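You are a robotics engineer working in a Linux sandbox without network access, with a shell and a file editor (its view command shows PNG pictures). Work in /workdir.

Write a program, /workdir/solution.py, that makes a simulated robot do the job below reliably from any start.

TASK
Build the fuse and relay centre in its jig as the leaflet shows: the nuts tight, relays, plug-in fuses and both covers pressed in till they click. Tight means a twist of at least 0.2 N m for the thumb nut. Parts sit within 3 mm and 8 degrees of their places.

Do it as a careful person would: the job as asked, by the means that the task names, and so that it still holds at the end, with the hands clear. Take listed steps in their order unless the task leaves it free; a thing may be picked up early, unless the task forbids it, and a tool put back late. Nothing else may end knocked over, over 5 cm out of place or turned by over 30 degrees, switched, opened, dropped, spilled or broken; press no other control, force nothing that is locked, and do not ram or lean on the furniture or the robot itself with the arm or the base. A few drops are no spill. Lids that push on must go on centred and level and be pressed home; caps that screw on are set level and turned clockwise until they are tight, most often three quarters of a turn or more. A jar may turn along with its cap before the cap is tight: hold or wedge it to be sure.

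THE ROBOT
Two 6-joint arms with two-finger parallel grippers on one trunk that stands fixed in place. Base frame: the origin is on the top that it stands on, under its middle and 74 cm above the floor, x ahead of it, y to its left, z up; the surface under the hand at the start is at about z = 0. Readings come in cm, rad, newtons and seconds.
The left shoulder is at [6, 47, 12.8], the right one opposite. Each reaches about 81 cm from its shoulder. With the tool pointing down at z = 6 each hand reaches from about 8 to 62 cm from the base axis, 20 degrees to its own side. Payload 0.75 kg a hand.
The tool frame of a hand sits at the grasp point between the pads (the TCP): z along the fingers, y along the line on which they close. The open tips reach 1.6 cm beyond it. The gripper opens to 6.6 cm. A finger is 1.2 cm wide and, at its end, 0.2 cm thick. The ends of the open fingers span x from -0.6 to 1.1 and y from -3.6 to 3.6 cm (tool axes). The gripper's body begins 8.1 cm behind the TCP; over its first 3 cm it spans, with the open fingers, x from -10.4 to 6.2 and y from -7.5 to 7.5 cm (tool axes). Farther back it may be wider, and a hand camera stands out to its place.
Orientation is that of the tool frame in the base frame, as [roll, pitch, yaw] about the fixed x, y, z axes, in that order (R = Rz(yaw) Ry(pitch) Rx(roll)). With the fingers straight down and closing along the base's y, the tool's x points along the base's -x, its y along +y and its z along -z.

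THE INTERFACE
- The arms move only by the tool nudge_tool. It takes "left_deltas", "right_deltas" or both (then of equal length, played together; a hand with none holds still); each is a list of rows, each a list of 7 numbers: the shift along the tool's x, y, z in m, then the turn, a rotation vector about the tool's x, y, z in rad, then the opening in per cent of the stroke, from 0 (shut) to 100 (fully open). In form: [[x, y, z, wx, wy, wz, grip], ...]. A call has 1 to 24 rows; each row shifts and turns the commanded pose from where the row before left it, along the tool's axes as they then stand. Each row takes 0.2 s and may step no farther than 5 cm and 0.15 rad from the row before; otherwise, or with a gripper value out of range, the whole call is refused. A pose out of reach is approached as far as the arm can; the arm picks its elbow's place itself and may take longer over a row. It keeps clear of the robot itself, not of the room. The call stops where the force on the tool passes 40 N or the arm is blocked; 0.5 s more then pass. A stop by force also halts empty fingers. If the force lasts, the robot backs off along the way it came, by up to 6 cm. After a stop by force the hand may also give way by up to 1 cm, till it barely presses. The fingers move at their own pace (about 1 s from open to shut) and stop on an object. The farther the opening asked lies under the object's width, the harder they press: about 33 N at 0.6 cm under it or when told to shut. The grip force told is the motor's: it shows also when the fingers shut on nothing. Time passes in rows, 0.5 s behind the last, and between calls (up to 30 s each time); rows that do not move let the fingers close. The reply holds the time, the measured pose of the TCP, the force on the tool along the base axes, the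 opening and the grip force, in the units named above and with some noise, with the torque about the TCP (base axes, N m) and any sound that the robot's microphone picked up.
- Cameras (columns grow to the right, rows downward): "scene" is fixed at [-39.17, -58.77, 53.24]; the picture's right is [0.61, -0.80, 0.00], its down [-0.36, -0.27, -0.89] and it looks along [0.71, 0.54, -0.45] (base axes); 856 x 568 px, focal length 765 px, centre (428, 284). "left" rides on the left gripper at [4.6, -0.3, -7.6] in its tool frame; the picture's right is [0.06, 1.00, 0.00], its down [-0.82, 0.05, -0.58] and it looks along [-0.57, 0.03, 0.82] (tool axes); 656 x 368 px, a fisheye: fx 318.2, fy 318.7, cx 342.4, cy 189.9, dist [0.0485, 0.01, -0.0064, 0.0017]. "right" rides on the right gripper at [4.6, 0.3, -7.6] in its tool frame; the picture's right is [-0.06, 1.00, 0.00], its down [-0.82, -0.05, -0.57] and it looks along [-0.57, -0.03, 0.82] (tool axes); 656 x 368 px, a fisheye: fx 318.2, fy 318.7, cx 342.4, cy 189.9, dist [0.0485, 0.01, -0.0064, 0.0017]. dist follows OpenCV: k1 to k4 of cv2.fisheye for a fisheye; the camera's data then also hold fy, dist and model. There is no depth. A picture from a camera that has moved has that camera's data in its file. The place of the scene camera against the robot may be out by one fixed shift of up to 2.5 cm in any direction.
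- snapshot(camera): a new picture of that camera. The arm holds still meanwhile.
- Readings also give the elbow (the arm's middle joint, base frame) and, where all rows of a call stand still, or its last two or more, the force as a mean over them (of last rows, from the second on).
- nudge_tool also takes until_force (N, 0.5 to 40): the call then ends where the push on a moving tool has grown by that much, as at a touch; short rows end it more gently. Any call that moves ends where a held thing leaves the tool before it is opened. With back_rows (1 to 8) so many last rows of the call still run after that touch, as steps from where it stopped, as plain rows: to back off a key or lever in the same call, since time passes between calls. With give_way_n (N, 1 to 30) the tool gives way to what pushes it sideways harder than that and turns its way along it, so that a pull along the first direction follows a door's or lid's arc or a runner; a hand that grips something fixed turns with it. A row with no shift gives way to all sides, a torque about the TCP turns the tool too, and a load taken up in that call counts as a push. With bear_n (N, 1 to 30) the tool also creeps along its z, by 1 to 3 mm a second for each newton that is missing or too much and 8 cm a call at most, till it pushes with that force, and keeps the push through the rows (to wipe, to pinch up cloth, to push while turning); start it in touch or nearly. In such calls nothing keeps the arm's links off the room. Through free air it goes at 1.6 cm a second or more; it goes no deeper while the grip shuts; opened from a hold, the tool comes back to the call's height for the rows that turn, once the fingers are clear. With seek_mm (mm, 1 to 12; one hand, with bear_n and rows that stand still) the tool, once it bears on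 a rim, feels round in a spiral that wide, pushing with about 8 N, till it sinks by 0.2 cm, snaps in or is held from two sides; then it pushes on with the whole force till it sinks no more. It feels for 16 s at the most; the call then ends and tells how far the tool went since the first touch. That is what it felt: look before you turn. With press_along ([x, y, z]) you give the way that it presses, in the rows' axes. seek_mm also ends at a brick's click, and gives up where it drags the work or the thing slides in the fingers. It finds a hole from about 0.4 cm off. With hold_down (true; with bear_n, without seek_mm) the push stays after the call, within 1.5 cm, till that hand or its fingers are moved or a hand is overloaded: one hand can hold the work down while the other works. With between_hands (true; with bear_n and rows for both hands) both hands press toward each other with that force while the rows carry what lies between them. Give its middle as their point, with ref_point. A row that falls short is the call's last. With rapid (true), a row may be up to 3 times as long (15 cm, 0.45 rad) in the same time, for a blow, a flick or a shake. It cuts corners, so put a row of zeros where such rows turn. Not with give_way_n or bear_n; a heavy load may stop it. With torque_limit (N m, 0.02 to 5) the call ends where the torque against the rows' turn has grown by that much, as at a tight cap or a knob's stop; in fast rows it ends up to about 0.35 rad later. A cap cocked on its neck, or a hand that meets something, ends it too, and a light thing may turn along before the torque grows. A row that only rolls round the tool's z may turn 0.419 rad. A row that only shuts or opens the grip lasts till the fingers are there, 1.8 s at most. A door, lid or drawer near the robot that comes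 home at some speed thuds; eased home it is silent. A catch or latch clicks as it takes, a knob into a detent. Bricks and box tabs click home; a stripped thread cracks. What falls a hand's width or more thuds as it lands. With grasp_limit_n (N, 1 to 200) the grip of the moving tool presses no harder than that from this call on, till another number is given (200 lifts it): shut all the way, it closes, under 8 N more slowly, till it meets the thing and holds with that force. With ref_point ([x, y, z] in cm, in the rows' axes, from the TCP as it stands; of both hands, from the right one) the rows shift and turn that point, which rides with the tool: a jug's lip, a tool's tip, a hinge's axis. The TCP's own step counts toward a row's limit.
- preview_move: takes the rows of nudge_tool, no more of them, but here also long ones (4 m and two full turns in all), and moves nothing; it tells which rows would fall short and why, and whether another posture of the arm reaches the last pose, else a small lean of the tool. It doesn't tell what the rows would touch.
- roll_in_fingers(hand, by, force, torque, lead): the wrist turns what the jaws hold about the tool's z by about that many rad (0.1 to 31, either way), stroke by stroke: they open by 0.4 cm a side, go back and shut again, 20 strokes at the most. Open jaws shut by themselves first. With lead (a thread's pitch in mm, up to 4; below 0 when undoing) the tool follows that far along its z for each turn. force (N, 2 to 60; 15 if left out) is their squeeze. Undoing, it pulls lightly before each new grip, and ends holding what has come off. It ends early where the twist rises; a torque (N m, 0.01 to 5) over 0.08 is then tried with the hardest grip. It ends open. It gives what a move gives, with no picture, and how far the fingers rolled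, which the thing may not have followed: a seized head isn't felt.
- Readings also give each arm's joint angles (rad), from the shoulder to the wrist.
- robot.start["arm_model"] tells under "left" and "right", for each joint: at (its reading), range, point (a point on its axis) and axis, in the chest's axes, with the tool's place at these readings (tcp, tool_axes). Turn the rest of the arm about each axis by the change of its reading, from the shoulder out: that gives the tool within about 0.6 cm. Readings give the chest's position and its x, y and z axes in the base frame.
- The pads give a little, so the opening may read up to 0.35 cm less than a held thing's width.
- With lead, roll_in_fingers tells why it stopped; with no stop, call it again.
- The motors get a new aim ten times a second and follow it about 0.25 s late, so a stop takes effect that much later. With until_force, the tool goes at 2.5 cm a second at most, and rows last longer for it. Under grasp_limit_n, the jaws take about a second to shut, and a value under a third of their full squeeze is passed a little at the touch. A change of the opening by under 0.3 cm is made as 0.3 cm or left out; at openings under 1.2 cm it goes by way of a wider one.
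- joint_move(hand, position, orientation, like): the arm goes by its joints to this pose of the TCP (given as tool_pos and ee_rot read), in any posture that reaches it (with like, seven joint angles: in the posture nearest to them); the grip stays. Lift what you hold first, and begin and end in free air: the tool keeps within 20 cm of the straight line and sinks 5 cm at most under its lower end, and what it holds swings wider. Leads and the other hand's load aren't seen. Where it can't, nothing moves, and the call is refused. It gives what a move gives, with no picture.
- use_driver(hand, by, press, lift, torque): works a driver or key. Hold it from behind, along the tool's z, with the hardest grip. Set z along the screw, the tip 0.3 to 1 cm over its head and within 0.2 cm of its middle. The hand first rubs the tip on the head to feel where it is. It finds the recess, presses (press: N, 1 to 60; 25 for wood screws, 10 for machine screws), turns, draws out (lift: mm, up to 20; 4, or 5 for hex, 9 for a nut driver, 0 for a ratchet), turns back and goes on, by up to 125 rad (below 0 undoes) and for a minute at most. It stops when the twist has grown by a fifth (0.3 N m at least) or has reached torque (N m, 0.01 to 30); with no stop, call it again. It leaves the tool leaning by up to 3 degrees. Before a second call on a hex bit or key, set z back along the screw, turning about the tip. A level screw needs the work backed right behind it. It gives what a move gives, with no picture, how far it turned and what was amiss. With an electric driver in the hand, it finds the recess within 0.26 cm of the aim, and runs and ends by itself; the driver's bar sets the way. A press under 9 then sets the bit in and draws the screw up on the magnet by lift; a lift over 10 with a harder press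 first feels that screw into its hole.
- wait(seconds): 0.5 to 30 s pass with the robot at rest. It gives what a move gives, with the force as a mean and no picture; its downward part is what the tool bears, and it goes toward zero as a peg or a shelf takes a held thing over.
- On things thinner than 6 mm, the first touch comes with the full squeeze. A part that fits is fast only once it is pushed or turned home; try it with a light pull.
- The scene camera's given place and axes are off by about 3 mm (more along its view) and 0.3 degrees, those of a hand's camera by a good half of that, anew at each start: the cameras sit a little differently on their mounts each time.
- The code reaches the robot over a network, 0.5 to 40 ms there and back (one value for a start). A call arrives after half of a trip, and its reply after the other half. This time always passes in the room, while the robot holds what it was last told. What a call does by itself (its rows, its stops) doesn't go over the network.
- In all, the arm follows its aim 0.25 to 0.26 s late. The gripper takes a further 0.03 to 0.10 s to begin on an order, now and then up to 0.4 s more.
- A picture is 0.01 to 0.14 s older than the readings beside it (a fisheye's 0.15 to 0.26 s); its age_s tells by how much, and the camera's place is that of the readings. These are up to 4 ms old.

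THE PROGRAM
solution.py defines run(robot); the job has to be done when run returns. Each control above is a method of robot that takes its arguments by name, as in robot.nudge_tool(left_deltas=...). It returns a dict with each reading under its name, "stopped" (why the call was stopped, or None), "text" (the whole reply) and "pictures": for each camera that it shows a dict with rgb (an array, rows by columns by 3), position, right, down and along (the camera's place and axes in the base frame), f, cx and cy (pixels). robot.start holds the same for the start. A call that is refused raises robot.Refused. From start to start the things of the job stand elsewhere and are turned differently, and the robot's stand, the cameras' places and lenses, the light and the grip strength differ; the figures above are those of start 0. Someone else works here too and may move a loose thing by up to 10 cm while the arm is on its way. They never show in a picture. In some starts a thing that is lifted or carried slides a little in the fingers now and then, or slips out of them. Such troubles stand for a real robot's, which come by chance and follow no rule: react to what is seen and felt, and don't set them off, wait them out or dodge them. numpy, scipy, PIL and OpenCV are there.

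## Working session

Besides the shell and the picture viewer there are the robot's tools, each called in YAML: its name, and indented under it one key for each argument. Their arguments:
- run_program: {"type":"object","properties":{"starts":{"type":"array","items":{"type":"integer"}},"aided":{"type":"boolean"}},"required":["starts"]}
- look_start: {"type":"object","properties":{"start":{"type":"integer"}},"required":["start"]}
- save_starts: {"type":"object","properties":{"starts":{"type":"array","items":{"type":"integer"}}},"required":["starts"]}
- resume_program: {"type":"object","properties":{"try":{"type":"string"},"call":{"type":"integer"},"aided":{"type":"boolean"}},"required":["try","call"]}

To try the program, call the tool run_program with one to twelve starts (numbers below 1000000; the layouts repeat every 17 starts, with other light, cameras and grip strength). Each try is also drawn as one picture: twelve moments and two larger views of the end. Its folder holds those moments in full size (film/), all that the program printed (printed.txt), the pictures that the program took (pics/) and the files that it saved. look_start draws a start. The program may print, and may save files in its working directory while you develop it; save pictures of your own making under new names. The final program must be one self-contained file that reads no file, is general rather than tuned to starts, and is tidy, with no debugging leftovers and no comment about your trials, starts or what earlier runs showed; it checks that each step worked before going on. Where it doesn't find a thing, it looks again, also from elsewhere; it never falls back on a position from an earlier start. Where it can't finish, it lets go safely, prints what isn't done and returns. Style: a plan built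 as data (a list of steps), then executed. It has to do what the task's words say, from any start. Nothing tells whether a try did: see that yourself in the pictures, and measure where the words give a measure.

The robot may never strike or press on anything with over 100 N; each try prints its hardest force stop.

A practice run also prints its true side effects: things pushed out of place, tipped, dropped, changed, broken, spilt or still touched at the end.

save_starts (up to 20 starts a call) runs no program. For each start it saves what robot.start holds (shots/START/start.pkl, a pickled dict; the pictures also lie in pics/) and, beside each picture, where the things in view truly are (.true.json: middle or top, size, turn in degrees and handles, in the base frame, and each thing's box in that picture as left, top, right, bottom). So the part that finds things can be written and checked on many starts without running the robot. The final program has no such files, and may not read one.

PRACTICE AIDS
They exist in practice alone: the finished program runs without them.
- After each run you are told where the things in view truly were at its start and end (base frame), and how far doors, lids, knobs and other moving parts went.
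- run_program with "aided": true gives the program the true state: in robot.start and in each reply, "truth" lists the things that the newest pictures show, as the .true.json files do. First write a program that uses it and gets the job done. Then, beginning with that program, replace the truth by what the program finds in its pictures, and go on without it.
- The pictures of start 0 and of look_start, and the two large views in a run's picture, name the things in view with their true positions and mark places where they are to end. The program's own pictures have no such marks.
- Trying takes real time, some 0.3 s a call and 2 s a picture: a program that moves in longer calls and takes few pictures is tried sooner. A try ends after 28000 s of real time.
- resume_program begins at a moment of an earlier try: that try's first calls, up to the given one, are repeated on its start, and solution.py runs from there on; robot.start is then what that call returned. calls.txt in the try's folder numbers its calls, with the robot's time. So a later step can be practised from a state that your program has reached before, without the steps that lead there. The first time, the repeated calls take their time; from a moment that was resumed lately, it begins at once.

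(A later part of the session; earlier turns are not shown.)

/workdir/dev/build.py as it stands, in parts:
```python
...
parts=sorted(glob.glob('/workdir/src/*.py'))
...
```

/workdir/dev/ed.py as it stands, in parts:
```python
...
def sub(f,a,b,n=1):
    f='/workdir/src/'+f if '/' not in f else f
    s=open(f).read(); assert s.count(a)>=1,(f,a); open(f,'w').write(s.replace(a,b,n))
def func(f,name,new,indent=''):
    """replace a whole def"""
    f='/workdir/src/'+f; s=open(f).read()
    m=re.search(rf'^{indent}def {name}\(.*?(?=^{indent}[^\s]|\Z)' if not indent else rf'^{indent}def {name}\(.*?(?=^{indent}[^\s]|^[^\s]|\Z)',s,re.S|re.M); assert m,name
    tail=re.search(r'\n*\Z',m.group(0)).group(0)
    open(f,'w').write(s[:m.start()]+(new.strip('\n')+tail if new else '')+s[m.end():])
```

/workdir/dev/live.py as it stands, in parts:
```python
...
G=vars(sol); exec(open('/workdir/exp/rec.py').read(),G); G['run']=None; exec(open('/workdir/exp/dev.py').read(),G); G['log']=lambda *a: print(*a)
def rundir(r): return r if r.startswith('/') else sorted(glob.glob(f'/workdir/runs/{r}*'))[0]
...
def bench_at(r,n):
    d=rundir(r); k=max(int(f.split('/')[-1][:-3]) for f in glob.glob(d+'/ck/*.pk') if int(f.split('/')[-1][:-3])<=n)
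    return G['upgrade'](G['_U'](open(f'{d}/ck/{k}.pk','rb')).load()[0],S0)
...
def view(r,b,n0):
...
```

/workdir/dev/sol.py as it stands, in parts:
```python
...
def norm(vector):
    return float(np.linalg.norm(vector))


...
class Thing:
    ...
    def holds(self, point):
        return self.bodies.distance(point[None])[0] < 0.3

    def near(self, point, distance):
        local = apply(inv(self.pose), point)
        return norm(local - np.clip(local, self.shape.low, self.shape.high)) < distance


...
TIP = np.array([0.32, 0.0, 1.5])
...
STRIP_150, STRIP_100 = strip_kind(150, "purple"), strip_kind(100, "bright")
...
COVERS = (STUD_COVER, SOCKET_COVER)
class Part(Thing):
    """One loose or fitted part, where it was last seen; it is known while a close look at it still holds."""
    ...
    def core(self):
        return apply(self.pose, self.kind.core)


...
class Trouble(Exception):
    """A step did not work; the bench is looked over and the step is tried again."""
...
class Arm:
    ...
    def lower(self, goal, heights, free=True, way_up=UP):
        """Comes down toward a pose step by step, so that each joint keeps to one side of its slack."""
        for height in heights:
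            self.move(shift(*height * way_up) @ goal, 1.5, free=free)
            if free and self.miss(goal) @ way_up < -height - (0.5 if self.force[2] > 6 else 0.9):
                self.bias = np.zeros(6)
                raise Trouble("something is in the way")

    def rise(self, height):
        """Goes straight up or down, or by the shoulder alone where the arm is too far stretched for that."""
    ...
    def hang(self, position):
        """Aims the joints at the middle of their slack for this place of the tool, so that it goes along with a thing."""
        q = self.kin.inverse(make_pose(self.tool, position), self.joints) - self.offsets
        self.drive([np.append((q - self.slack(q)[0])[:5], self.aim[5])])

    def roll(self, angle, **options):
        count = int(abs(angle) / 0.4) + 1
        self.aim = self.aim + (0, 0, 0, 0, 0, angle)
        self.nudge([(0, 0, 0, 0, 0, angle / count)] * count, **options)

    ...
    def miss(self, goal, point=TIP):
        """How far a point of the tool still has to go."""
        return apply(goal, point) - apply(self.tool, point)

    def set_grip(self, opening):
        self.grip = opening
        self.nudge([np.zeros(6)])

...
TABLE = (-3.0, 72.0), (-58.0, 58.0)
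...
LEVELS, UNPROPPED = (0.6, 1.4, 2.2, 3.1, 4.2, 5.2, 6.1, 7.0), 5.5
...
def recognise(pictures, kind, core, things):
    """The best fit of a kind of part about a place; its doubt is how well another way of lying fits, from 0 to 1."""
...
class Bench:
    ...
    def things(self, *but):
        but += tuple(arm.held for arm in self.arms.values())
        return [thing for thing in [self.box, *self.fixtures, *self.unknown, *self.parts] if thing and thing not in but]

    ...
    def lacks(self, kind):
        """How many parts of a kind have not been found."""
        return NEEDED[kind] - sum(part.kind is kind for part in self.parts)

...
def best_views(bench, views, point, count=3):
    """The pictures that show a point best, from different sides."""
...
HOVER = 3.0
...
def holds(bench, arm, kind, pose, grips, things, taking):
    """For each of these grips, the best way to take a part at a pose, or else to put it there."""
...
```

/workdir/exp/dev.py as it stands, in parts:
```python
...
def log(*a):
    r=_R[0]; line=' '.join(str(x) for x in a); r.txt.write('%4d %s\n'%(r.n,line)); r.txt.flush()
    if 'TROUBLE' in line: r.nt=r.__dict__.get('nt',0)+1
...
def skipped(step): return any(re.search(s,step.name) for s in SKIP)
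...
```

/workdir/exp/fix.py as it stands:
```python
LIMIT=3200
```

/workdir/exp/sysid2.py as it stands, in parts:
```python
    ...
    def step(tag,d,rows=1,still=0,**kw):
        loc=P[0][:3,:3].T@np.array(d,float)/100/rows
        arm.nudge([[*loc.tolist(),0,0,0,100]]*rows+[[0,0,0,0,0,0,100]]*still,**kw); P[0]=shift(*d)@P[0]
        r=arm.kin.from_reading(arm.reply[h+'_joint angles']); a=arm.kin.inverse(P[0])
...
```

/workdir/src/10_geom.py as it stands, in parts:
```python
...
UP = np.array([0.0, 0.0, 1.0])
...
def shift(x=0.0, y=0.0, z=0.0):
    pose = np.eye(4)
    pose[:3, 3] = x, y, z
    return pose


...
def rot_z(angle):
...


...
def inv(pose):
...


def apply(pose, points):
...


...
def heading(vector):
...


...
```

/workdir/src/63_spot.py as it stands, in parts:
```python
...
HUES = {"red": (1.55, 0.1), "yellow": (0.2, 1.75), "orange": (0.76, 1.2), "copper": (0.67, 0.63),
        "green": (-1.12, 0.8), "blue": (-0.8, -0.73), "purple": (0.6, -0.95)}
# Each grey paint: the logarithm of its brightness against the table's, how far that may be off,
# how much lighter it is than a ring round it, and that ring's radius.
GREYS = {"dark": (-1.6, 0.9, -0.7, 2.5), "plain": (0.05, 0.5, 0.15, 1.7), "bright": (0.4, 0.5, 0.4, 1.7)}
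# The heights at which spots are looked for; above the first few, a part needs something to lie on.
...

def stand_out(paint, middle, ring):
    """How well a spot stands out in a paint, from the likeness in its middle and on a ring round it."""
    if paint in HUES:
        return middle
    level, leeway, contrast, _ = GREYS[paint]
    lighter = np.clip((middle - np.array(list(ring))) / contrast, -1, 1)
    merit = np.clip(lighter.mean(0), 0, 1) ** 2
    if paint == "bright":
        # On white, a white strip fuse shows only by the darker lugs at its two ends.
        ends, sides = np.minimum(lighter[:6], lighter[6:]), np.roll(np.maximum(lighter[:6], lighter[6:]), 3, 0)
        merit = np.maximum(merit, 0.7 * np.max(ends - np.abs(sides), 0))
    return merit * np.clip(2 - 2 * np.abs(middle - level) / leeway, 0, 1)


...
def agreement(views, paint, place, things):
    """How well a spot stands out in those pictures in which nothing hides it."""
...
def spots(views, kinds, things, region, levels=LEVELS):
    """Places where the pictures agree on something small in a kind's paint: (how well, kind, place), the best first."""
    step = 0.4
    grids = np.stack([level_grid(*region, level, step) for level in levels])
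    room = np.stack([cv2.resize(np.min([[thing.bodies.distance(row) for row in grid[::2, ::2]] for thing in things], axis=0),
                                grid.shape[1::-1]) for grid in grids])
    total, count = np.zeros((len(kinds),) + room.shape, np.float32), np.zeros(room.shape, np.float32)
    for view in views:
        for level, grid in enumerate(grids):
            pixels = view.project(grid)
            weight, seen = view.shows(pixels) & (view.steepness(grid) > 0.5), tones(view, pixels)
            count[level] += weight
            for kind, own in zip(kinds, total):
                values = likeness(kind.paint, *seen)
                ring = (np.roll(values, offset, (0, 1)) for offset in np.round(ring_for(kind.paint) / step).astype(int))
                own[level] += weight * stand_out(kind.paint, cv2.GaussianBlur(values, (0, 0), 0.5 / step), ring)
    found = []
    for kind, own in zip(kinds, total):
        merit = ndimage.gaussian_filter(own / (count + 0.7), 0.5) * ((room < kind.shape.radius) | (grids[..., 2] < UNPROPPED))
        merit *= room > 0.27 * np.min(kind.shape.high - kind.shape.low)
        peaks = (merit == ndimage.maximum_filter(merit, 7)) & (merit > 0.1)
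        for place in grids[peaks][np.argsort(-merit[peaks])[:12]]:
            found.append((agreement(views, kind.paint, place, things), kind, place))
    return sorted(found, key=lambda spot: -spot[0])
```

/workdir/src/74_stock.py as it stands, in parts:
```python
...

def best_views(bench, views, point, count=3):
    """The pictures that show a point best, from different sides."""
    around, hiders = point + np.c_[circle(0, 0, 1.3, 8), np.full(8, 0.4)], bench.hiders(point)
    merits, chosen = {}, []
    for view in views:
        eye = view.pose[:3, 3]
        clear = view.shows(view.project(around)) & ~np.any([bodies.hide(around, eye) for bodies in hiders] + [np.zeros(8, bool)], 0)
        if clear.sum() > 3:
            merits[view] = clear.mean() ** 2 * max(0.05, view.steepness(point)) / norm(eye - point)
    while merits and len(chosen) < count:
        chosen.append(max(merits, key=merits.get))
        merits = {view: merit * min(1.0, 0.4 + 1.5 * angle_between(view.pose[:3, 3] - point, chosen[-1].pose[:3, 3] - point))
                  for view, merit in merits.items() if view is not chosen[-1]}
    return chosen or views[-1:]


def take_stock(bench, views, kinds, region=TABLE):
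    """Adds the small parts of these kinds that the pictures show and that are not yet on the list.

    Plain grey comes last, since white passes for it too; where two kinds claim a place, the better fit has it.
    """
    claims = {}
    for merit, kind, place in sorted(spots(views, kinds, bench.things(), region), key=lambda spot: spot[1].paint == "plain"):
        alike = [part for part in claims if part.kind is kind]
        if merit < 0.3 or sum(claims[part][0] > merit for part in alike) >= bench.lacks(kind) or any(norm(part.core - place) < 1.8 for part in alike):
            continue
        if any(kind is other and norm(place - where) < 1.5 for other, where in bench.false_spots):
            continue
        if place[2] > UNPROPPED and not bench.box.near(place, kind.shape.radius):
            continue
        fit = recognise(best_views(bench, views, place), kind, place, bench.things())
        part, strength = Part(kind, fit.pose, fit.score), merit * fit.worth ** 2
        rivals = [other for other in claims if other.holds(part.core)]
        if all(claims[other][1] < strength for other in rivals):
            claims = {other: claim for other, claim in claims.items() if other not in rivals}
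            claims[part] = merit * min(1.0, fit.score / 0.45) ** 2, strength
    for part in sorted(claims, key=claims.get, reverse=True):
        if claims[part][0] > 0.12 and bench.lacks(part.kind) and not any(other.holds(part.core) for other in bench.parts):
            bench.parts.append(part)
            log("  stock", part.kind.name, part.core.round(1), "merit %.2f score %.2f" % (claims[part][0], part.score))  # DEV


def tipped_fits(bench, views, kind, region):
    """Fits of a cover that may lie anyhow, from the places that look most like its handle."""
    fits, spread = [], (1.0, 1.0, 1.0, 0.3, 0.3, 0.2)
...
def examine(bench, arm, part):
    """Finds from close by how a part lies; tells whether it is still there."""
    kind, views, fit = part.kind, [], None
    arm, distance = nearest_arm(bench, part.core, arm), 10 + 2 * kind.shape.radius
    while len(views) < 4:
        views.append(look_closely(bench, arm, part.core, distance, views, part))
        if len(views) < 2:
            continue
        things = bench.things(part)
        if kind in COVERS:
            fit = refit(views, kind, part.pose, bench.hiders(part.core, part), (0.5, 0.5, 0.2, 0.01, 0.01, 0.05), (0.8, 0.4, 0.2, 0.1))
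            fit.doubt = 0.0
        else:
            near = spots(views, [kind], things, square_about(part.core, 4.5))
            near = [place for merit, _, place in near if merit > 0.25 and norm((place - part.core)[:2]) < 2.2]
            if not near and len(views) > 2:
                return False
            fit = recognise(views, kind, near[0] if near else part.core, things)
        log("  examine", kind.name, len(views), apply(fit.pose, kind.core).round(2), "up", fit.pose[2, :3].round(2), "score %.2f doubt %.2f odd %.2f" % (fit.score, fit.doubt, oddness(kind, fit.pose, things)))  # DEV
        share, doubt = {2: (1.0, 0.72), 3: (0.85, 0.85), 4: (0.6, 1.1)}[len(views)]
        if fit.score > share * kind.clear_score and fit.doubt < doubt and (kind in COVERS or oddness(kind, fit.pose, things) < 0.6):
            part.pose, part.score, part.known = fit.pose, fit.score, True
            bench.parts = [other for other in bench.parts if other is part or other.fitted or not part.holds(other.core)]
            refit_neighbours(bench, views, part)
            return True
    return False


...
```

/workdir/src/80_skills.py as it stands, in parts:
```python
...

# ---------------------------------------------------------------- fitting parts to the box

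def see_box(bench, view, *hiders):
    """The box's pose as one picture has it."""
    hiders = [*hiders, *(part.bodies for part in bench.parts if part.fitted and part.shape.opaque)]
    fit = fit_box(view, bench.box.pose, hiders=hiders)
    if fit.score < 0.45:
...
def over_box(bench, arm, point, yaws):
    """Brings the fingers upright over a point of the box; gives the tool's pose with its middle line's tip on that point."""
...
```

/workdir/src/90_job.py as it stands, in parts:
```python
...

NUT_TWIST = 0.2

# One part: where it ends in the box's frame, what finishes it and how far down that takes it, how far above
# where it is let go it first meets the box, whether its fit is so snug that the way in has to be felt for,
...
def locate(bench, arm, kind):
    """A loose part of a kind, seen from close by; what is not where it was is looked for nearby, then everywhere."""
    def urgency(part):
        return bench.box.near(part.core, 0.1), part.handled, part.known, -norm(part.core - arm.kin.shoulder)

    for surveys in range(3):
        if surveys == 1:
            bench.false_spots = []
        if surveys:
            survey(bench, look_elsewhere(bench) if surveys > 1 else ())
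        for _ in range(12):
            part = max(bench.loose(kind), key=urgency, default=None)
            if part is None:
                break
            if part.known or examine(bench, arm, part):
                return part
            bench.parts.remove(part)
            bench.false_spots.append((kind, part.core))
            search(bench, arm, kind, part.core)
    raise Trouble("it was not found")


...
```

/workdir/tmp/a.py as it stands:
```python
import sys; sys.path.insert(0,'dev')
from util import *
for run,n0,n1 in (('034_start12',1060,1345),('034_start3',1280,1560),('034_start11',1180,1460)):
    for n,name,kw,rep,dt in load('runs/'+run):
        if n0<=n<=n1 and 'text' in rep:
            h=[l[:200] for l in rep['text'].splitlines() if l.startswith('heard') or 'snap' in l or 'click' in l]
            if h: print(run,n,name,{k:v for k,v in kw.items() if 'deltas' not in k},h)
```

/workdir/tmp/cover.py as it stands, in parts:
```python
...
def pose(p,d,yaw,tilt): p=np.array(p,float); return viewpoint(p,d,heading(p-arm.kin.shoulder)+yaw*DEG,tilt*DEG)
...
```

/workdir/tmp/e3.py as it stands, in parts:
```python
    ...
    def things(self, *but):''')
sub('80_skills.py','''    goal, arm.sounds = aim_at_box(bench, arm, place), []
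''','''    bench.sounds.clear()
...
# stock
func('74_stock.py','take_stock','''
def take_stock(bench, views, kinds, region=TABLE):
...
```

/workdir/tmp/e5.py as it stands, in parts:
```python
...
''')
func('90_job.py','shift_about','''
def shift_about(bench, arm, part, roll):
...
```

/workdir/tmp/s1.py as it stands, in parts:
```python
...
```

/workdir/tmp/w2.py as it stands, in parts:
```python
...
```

```bash
cd /workdir && export OMP_NUM_THREADS=1 OPENBLAS_NUM_THREADS=1 && python3 - <<'E'
import sys; sys.path.insert(0,'dev')
from ed import *
func('63_spot.py','stand_out','''
def stand_out(paint, middle, ring):
    """How well a spot stands out in a paint, from the likeness in its middle and on a ring round it."""
    if paint in HUES:
        return middle
    level, leeway, contrast, _, power = GREYS[paint]
    lighter = np.clip((middle - np.array(list(ring))) / contrast, -1, 1).mean(0)
    return np.clip(lighter, 0, 1) ** power * np.clip(2 - 2 * np.abs(middle - level) / leeway, 0, 1)
''')
sub('63_spot.py','''# Each grey paint: the logarithm of its brightness against the table's, how far that may be off,
# how much lighter it is than a ring round it, and that ring's radius.
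GREYS = {"dark": (-1.6, 0.9, -0.7, 2.5), "plain": (0.05, 0.5, 0.15, 1.7), "bright": (0.4, 0.5, 0.4, 1.7)}''',
'''# Each grey paint: the logarithm of its brightness against the table's, how far that may be off, how much lighter
# it is than a ring round it, that ring's radius, and how strictly the contrast counts (white may lie on white).
GREYS = {"dark": (-1.6, 0.9, -0.7, 2.5, 2), "plain": (0.05, 0.5, 0.15, 1.7, 2), "bright": (0.35, 0.55, 0.4, 1.7, 1)}''')
sub('74_stock.py','claims[part] = merit * min(1.0, fit.score / 0.45) ** 2, strength','claims[part] = merit * min(1.0, fit.score / kind.clear_score) ** 3, strength')
E
python3 dev/build.py exp/rec.py exp/dev.py exp/fix.py
(python3 tmp/w2.py 046_start1039 046_start1029 046_start1035 046_start1036 045_start1022 044_start1005 > tmp/a.txt &  python3 tmp/w2.py 043_start33 043_start32 043_start23 046_start1028 046_start1030 046_start1038 > tmp/b.txt; wait); cat tmp/a.txt tmp/b.txt
```

```text
2507 lines
046_start1039 0.60/0.25 [24, 42, 1]|0.59/0.29 [25, -40, 1]|0.58/0.26 [23, -35, 3]|0.55/0.27 [23, -21, 3]|0.54/0.26 [41, -21, 3]|0.49/0.37 [50, 16, 2]|0.46/0.38 [21, 42, 1]|0.45/0.25 [47, -15, 3]|0.41/0.28 [28, 26, 1]
046_start1029 0.80/0.64 [34, 27, 1]|0.62/0.32 [40, -10, 1]|0.54/0.31 [55, -14, 1]|0.52/0.29 [21, -21, 3]|0.52/0.23 [22, 43, 1]|0.50/0.29 [40, -21, 3]
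046_start1035 0.70/0.55 [43, 38, 1]|0.61/0.39 [21, -33, 3]|0.57/0.31 [22, -40, 3]|0.54/0.39 [48, 8, 2]|0.52/0.26 [41, -26, 3]
046_start1036 0.75/0.57 [40, 34, 1]|0.64/0.36 [17, 17, 1]|0.62/0.31 [15, 7, 1]|0.48/0.26 [42, 48, 5]|0.47/0.27 [23, 48, 1]|0.47/0.31 [40, -16, 3]|0.46/0.27 [41, 48, 1]|0.45/0.33 [21, -30, 3]|0.45/0.37 [21, -16, 3]
045_start1022 0.66/0.59 [27, 28, 2]|0.62/0.28 [25, -40, 1]|0.61/0.28 [24, 42, 1]|0.57/0.36 [49, 14, 2]|0.53/0.30 [41, -21, 3]|0.53/0.33 [23, -35, 3]|0.50/0.29 [23, -21, 3]|0.48/0.28 [21, 42, 1]|0.46/0.30 [50, 16, 2]
044_start1005 0.64/0.48 [27, 28, 2]|0.61/0.32 [25, 42, 1]|0.61/0.33 [25, -40, 1]|0.57/0.32 [49, 14, 2]|0.54/0.26 [41, -21, 3]|0.53/0.33 [23, -35, 3]|0.52/0.39 [22, -21, 3]|0.51/0.29 [47, -15, 3]|0.48/0.23 [21, 42, 1]|0.46/0.32 [31, 42, 1]|0.46/0.34 [29, 26, 1]
043_start33 0.71/0.50 [40, 34, 1]|0.56/0.30 [15, 7, 1]|0.55/0.28 [53, -13, 2]|0.53/0.25 [42, 48, 5]|0.50/0.25 [40, -17, 3]|0.48/0.38 [21, -16, 3]|0.48/0.34 [23, 48, 1]|0.47/0.22 [28, -16, 3]|0.46/0.32 [21, -30, 3]|0.35/0.32 [41, 48, 1]
043_start32 0.65/0.60 [44, 38, 1]|0.60/0.33 [21, -33, 3]|0.53/0.39 [48, 8, 2]|0.52/0.29 [22, -40, 3]|0.51/0.23 [25, 40, 1]|0.50/0.35 [22, -26, 3]|0.50/0.26 [41, -26, 3]
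043_start23 0.71/0.28 [45, -23, 1]|0.69/0.70 [28, 35, 1]|0.63/0.62 [21, -33, 3]|0.60/0.36 [22, -31, 3]|0.57/0.33 [22, -45, 3]|0.54/0.44 [41, -31, 3]|0.49/0.28 [39, 18, 1]|0.48/0.24 [21, 33, 1]
046_start1028 0.75/0.76 [51, 24, 1]|0.62/0.64 [51, -9, 1]|0.59/0.32 [22, -40, 3]|0.57/0.39 [51, -6, 1]|0.56/0.33 [41, -26, 3]|0.56/0.37 [22, -26, 3]|0.50/0.34 [22, 39, 1]|0.46/0.29 [41, 40, 1]
046_start1030 0.87/0.66 [19, 12, 1]|0.54/0.34 [21, -31, 3]|0.54/0.31 [22, -40, 3]|0.51/0.28 [40, -26, 3]|0.51/0.34 [21, -32, 3]|0.49/0.37 [21, -26, 3]|0.48/0.23 [23, 19, 1]|0.46/0.39 [42, 20, 1]|0.42/0.23 [23, 35, 1]
046_start1038 0.85/0.64 [32, 40, 1]|0.64/0.36 [21, -31, 3]|0.59/0.33 [21, -45, 3]|0.53/0.34 [40, -32, 3]|0.53/0.32 [21, -35, 3]|0.46/0.25 [39, 32, 1]|0.42/0.27 [19, 16, 1]
```

```bash
cd /workdir && export OMP_NUM_THREADS=1 OPENBLAS_NUM_THREADS=1 && cp old/src_046/63_spot.py src/63_spot.py && python3 - <<'E'
import sys; sys.path.insert(0,'dev')
from ed import *
sub('63_spot.py','(merit > 0.1)','(merit > 0.04)')
sub('63_spot.py','[:8]]','[:30]]')
E
python3 dev/build.py exp/rec.py exp/dev.py exp/fix.py
grep -n "stock stud cover" runs/046_start1039/log.txt | awk '{print $1,$2}' | tr '\n' ' '
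cat > tmp/w4.py <<'E'
import sys,time,os,re; sys.path.insert(0,'/workdir/dev')
from live import *
G['log']=lambda *a: None
r='046_start1039'; d=rundir(r); b=bench_at(r,194)
ns=[int(os.path.basename(f)[:4]) for f in sorted(glob.glob(d+'/im/*.png'))]
ends=[int(l.split()[0]) for l in open(d+'/log.txt') if 'stock stud cover' in l]
b.parts=[p for p in b.parts if p.kind in COVERS or p.fitted]
for e in ends[int(sys.argv[1])::2]:
    vs=[view(r,b,n) for n in [n for n in ns if 0<n<=e][-22:]]
    S=spots(vs,[STRIP_100],b.things(),TABLE)
    out=[]
    for i,(m,k,pl) in enumerate(S):
        if m<0.1: continue
        f=recognise(best_views(b,vs,pl),k,pl,b.things()); out.append('%s%.2f/%.2f/%.0f'%('***'*int(norm(pl[:2]-(26.5,28.5))<1.5),m,f.score,f.worth))
    print(e,len(S),' '.join(out),flush=True)
E
(python3 tmp/w4.py 0 > tmp/a.txt & python3 tmp/w4.py 1 > tmp/b.txt; wait); echo; cat tmp/a.txt tmp/b.txt
```

```text
2507 lines
1: 109 70: 376 90: 532 111: 633 140: 850 161: 951 183:1124 stock 204:1225 stock 239:1465 stock 256:1543 stock 274:1639 stock 302:1836 stock 319:1914 stock 
109 30 0.38/0.26/37 0.38/0.25/34 0.37/0.41/66 0.35/0.27/40 0.34/0.30/37 0.32/0.26/24 0.31/0.31/33 0.30/0.29/30 0.29/0.32/39 0.28/0.30/49 0.24/0.29/25 0.24/0.30/38 0.23/0.31/18 ***0.23/0.62/155 0.23/0.38/15 0.22/0.27/38 0.21/0.27/28 0.20/0.24/27 0.20/0.27/36 0.19/0.28/22 0.18/0.37/49
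532 30 0.42/0.30/42 0.36/0.35/58 ***0.34/0.58/147 0.34/0.31/32 0.33/0.27/37 0.31/0.30/34 0.30/0.34/44 0.30/0.31/53 0.29/0.32/41 0.26/0.35/47 0.25/0.22/19 0.24/0.26/33 0.23/0.27/18 0.23/0.31/36 0.22/0.36/53 0.22/0.22/25 0.21/0.31/49 0.19/0.27/32 0.17/0.23/26 0.16/0.31/52
850 30 0.46/0.27/41 0.34/0.36/65 0.34/0.24/24 0.33/0.30/35 0.32/0.29/33 0.31/0.39/33 0.30/0.27/40 0.30/0.37/44 0.27/0.28/34 0.26/0.31/54 0.25/0.37/55 0.25/0.26/14 0.25/0.32/16 0.25/0.38/57 0.24/0.33/37 0.24/0.24/27 ***0.22/0.69/184 0.22/0.30/44 0.22/0.29/31 0.21/0.26/31 0.17/0.26/36
1124 30 0.44/0.25/35 0.34/0.29/35 0.34/0.32/38 0.32/0.44/42 0.32/0.28/43 0.32/0.36/67 0.31/0.30/30 0.30/0.36/45 0.28/0.33/59 0.26/0.28/22 0.24/0.35/47 0.24/0.33/59 0.23/0.30/51 0.22/0.21/18 0.22/0.30/46 ***0.22/0.64/165 0.21/0.24/26 0.21/0.31/50 0.21/0.29/29 0.16/0.25/35
1465 30 0.42/0.31/46 0.34/0.31/36 0.32/0.33/50 0.32/0.36/67 0.31/0.31/32 0.31/0.30/29 0.30/0.32/55 0.29/0.53/33 0.29/0.33/38 ***0.27/0.68/181 0.26/0.26/21 0.24/0.34/20 0.23/0.54/28 0.22/0.29/44 0.22/0.33/50 0.21/0.44/37 0.21/0.27/31 0.18/0.26/36 0.16/0.36/31
1639 30 0.37/0.30/46 0.34/0.36/26 0.34/0.36/53 0.30/0.33/44 0.30/0.42/46 0.30/0.29/47 0.30/0.38/36 0.28/0.39/44 0.26/0.29/41 ***0.25/0.66/162 0.25/0.32/57 0.24/0.28/42 0.24/0.28/40 0.24/0.29/31 0.23/0.27/13 0.22/0.27/33 0.22/0.34/53 0.21/0.63/27 0.21/0.23/22 0.21/0.24/28 0.19/0.26/36 0.17/0.25/32
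1914 30 0.37/0.32/45 0.32/0.37/51 0.31/0.29/27 0.31/0.33/56 0.30/0.44/39 0.30/0.25/24 0.28/0.28/37 0.28/0.33/35 0.27/0.35/51 0.27/0.30/51 ***0.25/0.62/161 0.25/0.29/24 0.23/0.28/30 0.22/0.35/43 0.22/0.45/51 0.21/0.23/21 0.21/0.26/36 0.21/0.25/23 0.20/0.23/26 0.19/0.26/27
376 30 0.43/0.28/40 0.33/0.38/38 0.32/0.39/46 0.32/0.29/32 0.31/0.36/64 0.31/0.31/54 0.31/0.31/36 0.30/0.34/41 0.28/0.29/45 0.28/0.33/34 ***0.27/0.63/160 0.26/0.29/39 0.25/0.24/18 0.23/0.21/10 0.22/0.24/26 0.22/0.72/33 0.20/0.70/35 0.20/0.30/18 0.20/0.30/48 0.19/0.24/30
633 30 0.43/0.25/33 0.32/0.28/27 0.32/0.31/41 0.32/0.30/29 0.31/0.36/46 0.31/0.30/40 0.30/0.37/67 0.30/0.33/59 0.29/0.35/39 0.26/0.32/54 0.26/0.30/33 0.25/0.21/15 0.25/0.22/12 0.24/0.33/53 ***0.24/0.64/163 0.23/0.25/28 0.23/0.25/16 0.23/0.29/46 0.20/0.44/34 0.20/0.33/48 0.17/0.26/35 0.16/0.24/26
951 30 0.45/0.25/33 0.34/0.43/47 0.32/0.34/38 0.32/0.40/33 0.31/0.36/66 0.29/0.31/54 0.29/0.34/43 0.28/0.32/31 0.26/0.31/33 0.26/0.26/30 0.25/0.28/31 0.25/0.29/35 0.23/0.25/14 0.22/0.30/20 ***0.22/0.62/158 0.22/0.41/46 0.21/0.26/38 0.19/0.27/32 0.19/0.25/34 0.17/0.26/34
1225 30 0.45/0.26/34 0.34/0.33/35 0.33/0.33/58 0.33/0.31/35 0.32/0.30/32 0.31/0.35/42 0.31/0.37/66 0.31/0.25/25 0.28/0.37/44 0.26/0.30/33 0.26/0.29/45 0.23/0.28/18 0.23/0.28/24 0.23/0.42/27 0.22/0.25/27 0.21/0.26/36 0.20/0.36/47 0.19/0.37/25 ***0.18/0.66/172 0.18/0.28/39 0.17/0.27/39
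1543 30 0.36/0.28/29 0.35/0.37/53 0.33/0.39/32 0.32/0.31/50 0.29/0.33/42 0.28/0.31/33 ***0.28/0.66/170 0.27/0.34/53 0.27/0.29/42 0.27/0.44/41 0.26/0.29/25 0.24/0.42/56 0.23/0.28/31 0.23/0.30/42 0.21/0.23/23 0.20/0.30/51 0.20/0.21/9 0.19/0.26/37 0.18/0.28/21 0.17/0.27/39
1836 30 0.42/0.25/35 0.34/0.27/33 0.32/0.26/24 0.31/0.33/43 0.31/0.37/68 0.31/0.39/46 0.30/0.31/53 0.29/0.36/44 0.27/0.31/32 ***0.27/0.69/184 0.26/0.21/15 0.25/0.27/40 0.25/0.29/27 0.24/0.25/27 0.24/0.36/35 0.24/0.29/35 0.23/0.23/17 0.23/0.34/55 0.21/0.29/41 0.19/0.23/22 0.17/0.28/33
```

```bash
cd /workdir && export OMP_NUM_THREADS=1 OPENBLAS_NUM_THREADS=1 && python3 - <<'E'
import sys; sys.path.insert(0,'dev')
from ed import *
func('74_stock.py','take_stock','''
def take_stock(bench, views, kinds, region=TABLE):
    """Adds the small parts of these kinds that the pictures show and that are not yet on the list.

    Plain grey comes last, since white passes for it too; where two kinds claim a place, the better fit has it.
    Faint spots are looked into only while too few clear ones have been found.
    """
    claims = {}
    for merit, kind, place in sorted(spots(views, kinds, bench.things(), region), key=lambda spot: spot[1].paint == "plain"):
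        alike = [part for part in claims if part.kind is kind]
        taken = [part.core for part in alike] + [where for other, where in bench.false_spots if other is kind]
        if merit < (0.3 if kind.paint in HUES else 0.15) or any(norm(place - where) < 1.7 for where in taken):
            continue
        if sum(claims[part].trust > max(merit, 0.45) for part in alike) >= bench.lacks(kind):
            continue
        if place[2] > UNPROPPED and not bench.box.near(place, kind.shape.radius):
            continue
        fit = recognise(best_views(bench, views, place), kind, place, bench.things())
        part, strength = Part(kind, fit.pose, fit.score), merit * fit.worth ** 2
        rivals = [other for other in claims if other.holds(part.core)]
        if all(claims[other].strength < strength for other in rivals):
            claims = {other: claim for other, claim in claims.items() if other not in rivals}
            claims[part] = Claim(strength, merit * min(1.0, fit.score / 0.45) ** 2)
    for part in sorted(claims, key=claims.get, reverse=True):
        if claims[part].trust > 0.12 and bench.lacks(part.kind) and not any(other.holds(part.core) for other in bench.parts):
            bench.parts.append(part)
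            log("  stock", part.kind.name, part.core.round(1), "merit %.2f score %.2f strength %.0f" % (claims[part].trust, part.score, claims[part].strength))  # DEV
''')
sub('74_stock.py','''def best_views(''','''# The evidence for a part at a spot: how much there is, and how far it can be trusted (0 to 1).
Claim = namedtuple("Claim", "strength trust")


def best_views(''')
sub('90_job.py','''        if surveys == 1:
            bench.false_spots = []''','''        if surveys == 2:
            bench.false_spots = []''')
E
python3 dev/build.py exp/rec.py exp/dev.py exp/fix.py
R=$(ls runs | grep "^04[356]_"); A=$(echo "$R" | awk 'NR%2'); B=$(echo "$R" | awk 'NR%2==0')
(timeout 560 python3 tmp/s1.py $A > tmp/a.txt 2>&1 & timeout 560 python3 tmp/s1.py $B > tmp/b.txt 2>&1; wait); cat tmp/a.txt tmp/b.txt | cut -c1-220
```

```text
2513 lines
043_start18 17 17 gone [] new [] 17s
043_start22 17 17 gone [] new [] 15s
043_start24 17 17 gone [] new [] 18s
043_start26 17 17 gone [] new [] 16s
043_start30 17 17 gone [] new [] 14s
043_start33 17 17 gone [] new [] 16s
045_start1018 17 17 gone [] new [] 18s
045_start1020 17 17 gone [] new [] 23s
045_start1022 17 17 gone [] new [] 21s
045_start1024 17 17 gone [] new [] 18s
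045_start1026 17 17 gone [] new [] 20s
046_start1028 17 17 gone [] new [] 18s
046_start1030 17 17 gone [] new [] 18s
046_start1032 17 17 gone [] new [] 22s
046_start1034 17 17 gone [] new [] 23s
046_start1036 17 17 gone [] new [] 21s
046_start1038 17 17 gone [] new [] 23s
043_start21 17 17 gone [] new [] 18s
043_start23 17 17 gone [] new [] 15s
043_start25 17 17 gone [] new [] 16s
043_start27 17 17 gone [] new [] 16s
043_start32 17 17 gone [] new [] 15s
043_start34 17 17 gone [] new [] 20s
045_start1019 17 17 gone [] new [] 17s
045_start1021 17 17 gone [] new [] 21s
045_start1023 17 17 gone [] new [] 21s
045_start1025 17 17 gone [] new [] 19s
045_start1027 17 17 gone [] new [] 22s
046_start1029 17 17 gone [] new [] 22s
046_start1031 17 17 gone [] new [] 22s
046_start1033 17 17 gone [] new [] 30s
046_start1035 17 17 gone [] new [] 19s
046_start1037 17 17 gone [] new [] 22s
046_start1039 17 17 gone [('100 A strip fuse', [41.4, -21.6, 3.0])] new [('100 A strip fuse', [26.4, 28.4, 1.8])] 47s
```

```bash
cd /workdir && export OMP_NUM_THREADS=1 OPENBLAS_NUM_THREADS=1 && cat exp/skip.py; grep -n "def heading" -A4 src/10_geom.py; grep -n "def make_pose" -A6 src/10_geom.py; python3 - <<'E'
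import sys; sys.path.insert(0,'dev')
from ed import *
sub('63_spot.py','''            found.append((agreement(views, kind.paint, place, things), kind, place))
    return sorted(found, key=lambda spot: -spot[0])''','''            found.append((agreement(views, kind.paint, place, things), kind, place))
    found = [(merit, kind, place) for merit, kind, place in found if merit > (0.27 if kind.paint in HUES else 0.14)]
    return sorted(found, key=lambda spot: -spot[0])''')
sub('74_stock.py','''        if merit < (0.3 if kind.paint in HUES else 0.15) or any(norm(place - where) < 1.7 for where in taken):
''','''        if any(norm(place - where) < 1.7 for where in taken):
''')
sub('74_stock.py','''            near = [place for merit, _, place in near if merit > 0.25 and norm((place - part.core)[:2]) < 2.2]''','''            near = [place for _, _, place in near if norm((place - part.core)[:2]) < 2.2]''')
func('80_skills.py','tighten','''
def spin_down(arm, tool):
    """Turns a nut by strokes of the wrist, about the hand's own axis, till it meets resistance."""
    arm.lower(tool, (2.2, 1.5, 0.9, 0.4, 0.0))
    arm.hang(tool[:3, 3])
    log("   at nut", arm.miss(tool).round(2), arm.force, arm.q[5].round(2))  # DEV
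    for stroke in range(16):
        arm.roll(-2.3 - arm.aim[5])
        if arm.miss(tool)[2] < -0.15:
            arm.rise(arm.miss(tool)[2])
            arm.hang(tool[:3, 3])
        arm.set_grip(NUT_HELD)
        if arm.opening < 2.1:
            raise Trouble("the nut is not on its stud")
        try:
            arm.roll(4.6, torque_limit=0.3)
        except Stopped as stop:
            log("   stop", stroke, (tool - arm.tool)[:3, 3].round(2), arm.force, arm.torque, stop)  # DEV
            if "torque" not in str(stop):
                raise
            return arm.set_grip(NUT_FREE)
        log("   stroke", stroke, (tool - arm.tool)[:3, 3].round(2), arm.force, arm.torque[2], arm.opening)  # DEV
        arm.set_grip(NUT_FREE)


def twist_on(arm, tool):
    """Takes a nut anew in the middle of the pads and turns it on in small steps; gives the twist that it was felt to bear."""
    tool = tool @ rot_z(heading((inv(tool) @ arm.tool)[:, 0])) @ shift(-TIP[0], 0.0, 0.2)
    arm.rise(1.2)
    arm.lower(tool, (0.9, 0.4, 0.0))
    arm.hang(tool[:3, 3])
    arm.set_grip(NUT_HELD)
    log("   regrip", arm.miss(tool).round(2), arm.force, arm.opening)  # DEV
    twists = [0.0]
    while len(twists) < 12 and min(twists[-2:]) < 1.7 * NUT_TWIST and arm.opening > 2.25:
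        arm.roll(0.06)
        twists.append(arm.torque[2])
    log("   twists", np.array(twists), arm.miss(tool).round(2), arm.force, arm.opening)  # DEV
    arm.set_grip(NUT_FREE)
    return max(map(min, zip(twists, twists[1:])), default=0.0)


def tighten(bench, arm, part, step):
    """Turns a nut down and tight. The twist is read with the wrist's friction in it, so more is asked for."""
    arm.grip, stud = NUT_FREE, step.place[:3, 3]
    toward = heading(apply(bench.box.pose, stud) - arm.kin.shoulder) - heading(bench.box.pose[:, 0])
    tool = over_box(bench, arm, stud + 0.4 * UP, [toward])
    spin_down(arm, tool)
    twist = twist_on(arm, tool)
    arm.rise(HOVER)
    if twist < (1.6 if part.troubles < 3 else 1.35) * NUT_TWIST:
        part.troubles += 1
        raise Trouble("the nut is not tight")
''')
sub('80_skills.py','''# ---------------------------------------------------------------- fitting parts to the box
''','''# ---------------------------------------------------------------- fitting parts to the box

# The twist that a tight nut bears, in N m, and the openings at which the fingers hold it and clear it.
NUT_TWIST, NUT_HELD, NUT_FREE = 0.2, 1.6, 3.5

''')
sub('90_job.py','NUT_TWIST = 0.2\n\n','')
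E
```

```text
SKIP=[]
91:def heading(vector):
92-    return math.atan2(vector[1], vector[0])
93-
94-
95-def angle_between(a, b):
46:def make_pose(rotation, position):
47-    pose = np.eye(4)
48-    pose[:3, :3] = rotation[:3, :3]
49-    pose[:3, 3] = position
50-    return pose
51-
52-
```

```bash
cd /workdir && export OMP_NUM_THREADS=1 OPENBLAS_NUM_THREADS=1 && grep -n "def skipped" -A4 exp/dev.py; cat > exp/skip.py <<'E'
SKIP=['relay','A fuse','cover']
E
python3 dev/build.py exp/rec.py exp/dev.py exp/skip.py exp/fix.py && python3 - <<'E'
import importlib.util
s=importlib.util.spec_from_file_location('s','/workdir/solution.py'); m=importlib.util.module_from_spec(s); s.loader.exec_module(m)
print([st.name for st in m.PLAN if not m.skipped(st)])
E
```

```text
50:def skipped(step): return any(re.search(s,step.name) for s in SKIP)
51-_run=run
52-def run(robot):
53-    _R[0]=r=Rec(robot,True); r.txt=open('log.txt','w')
54-    try: _run(r)
2535 lines
['busbar', '150 A strip fuse', '100 A strip fuse', 'thumb nut 1, far row', 'thumb nut 1, near row', 'thumb nut 2, far row', 'thumb nut 2, near row']
```

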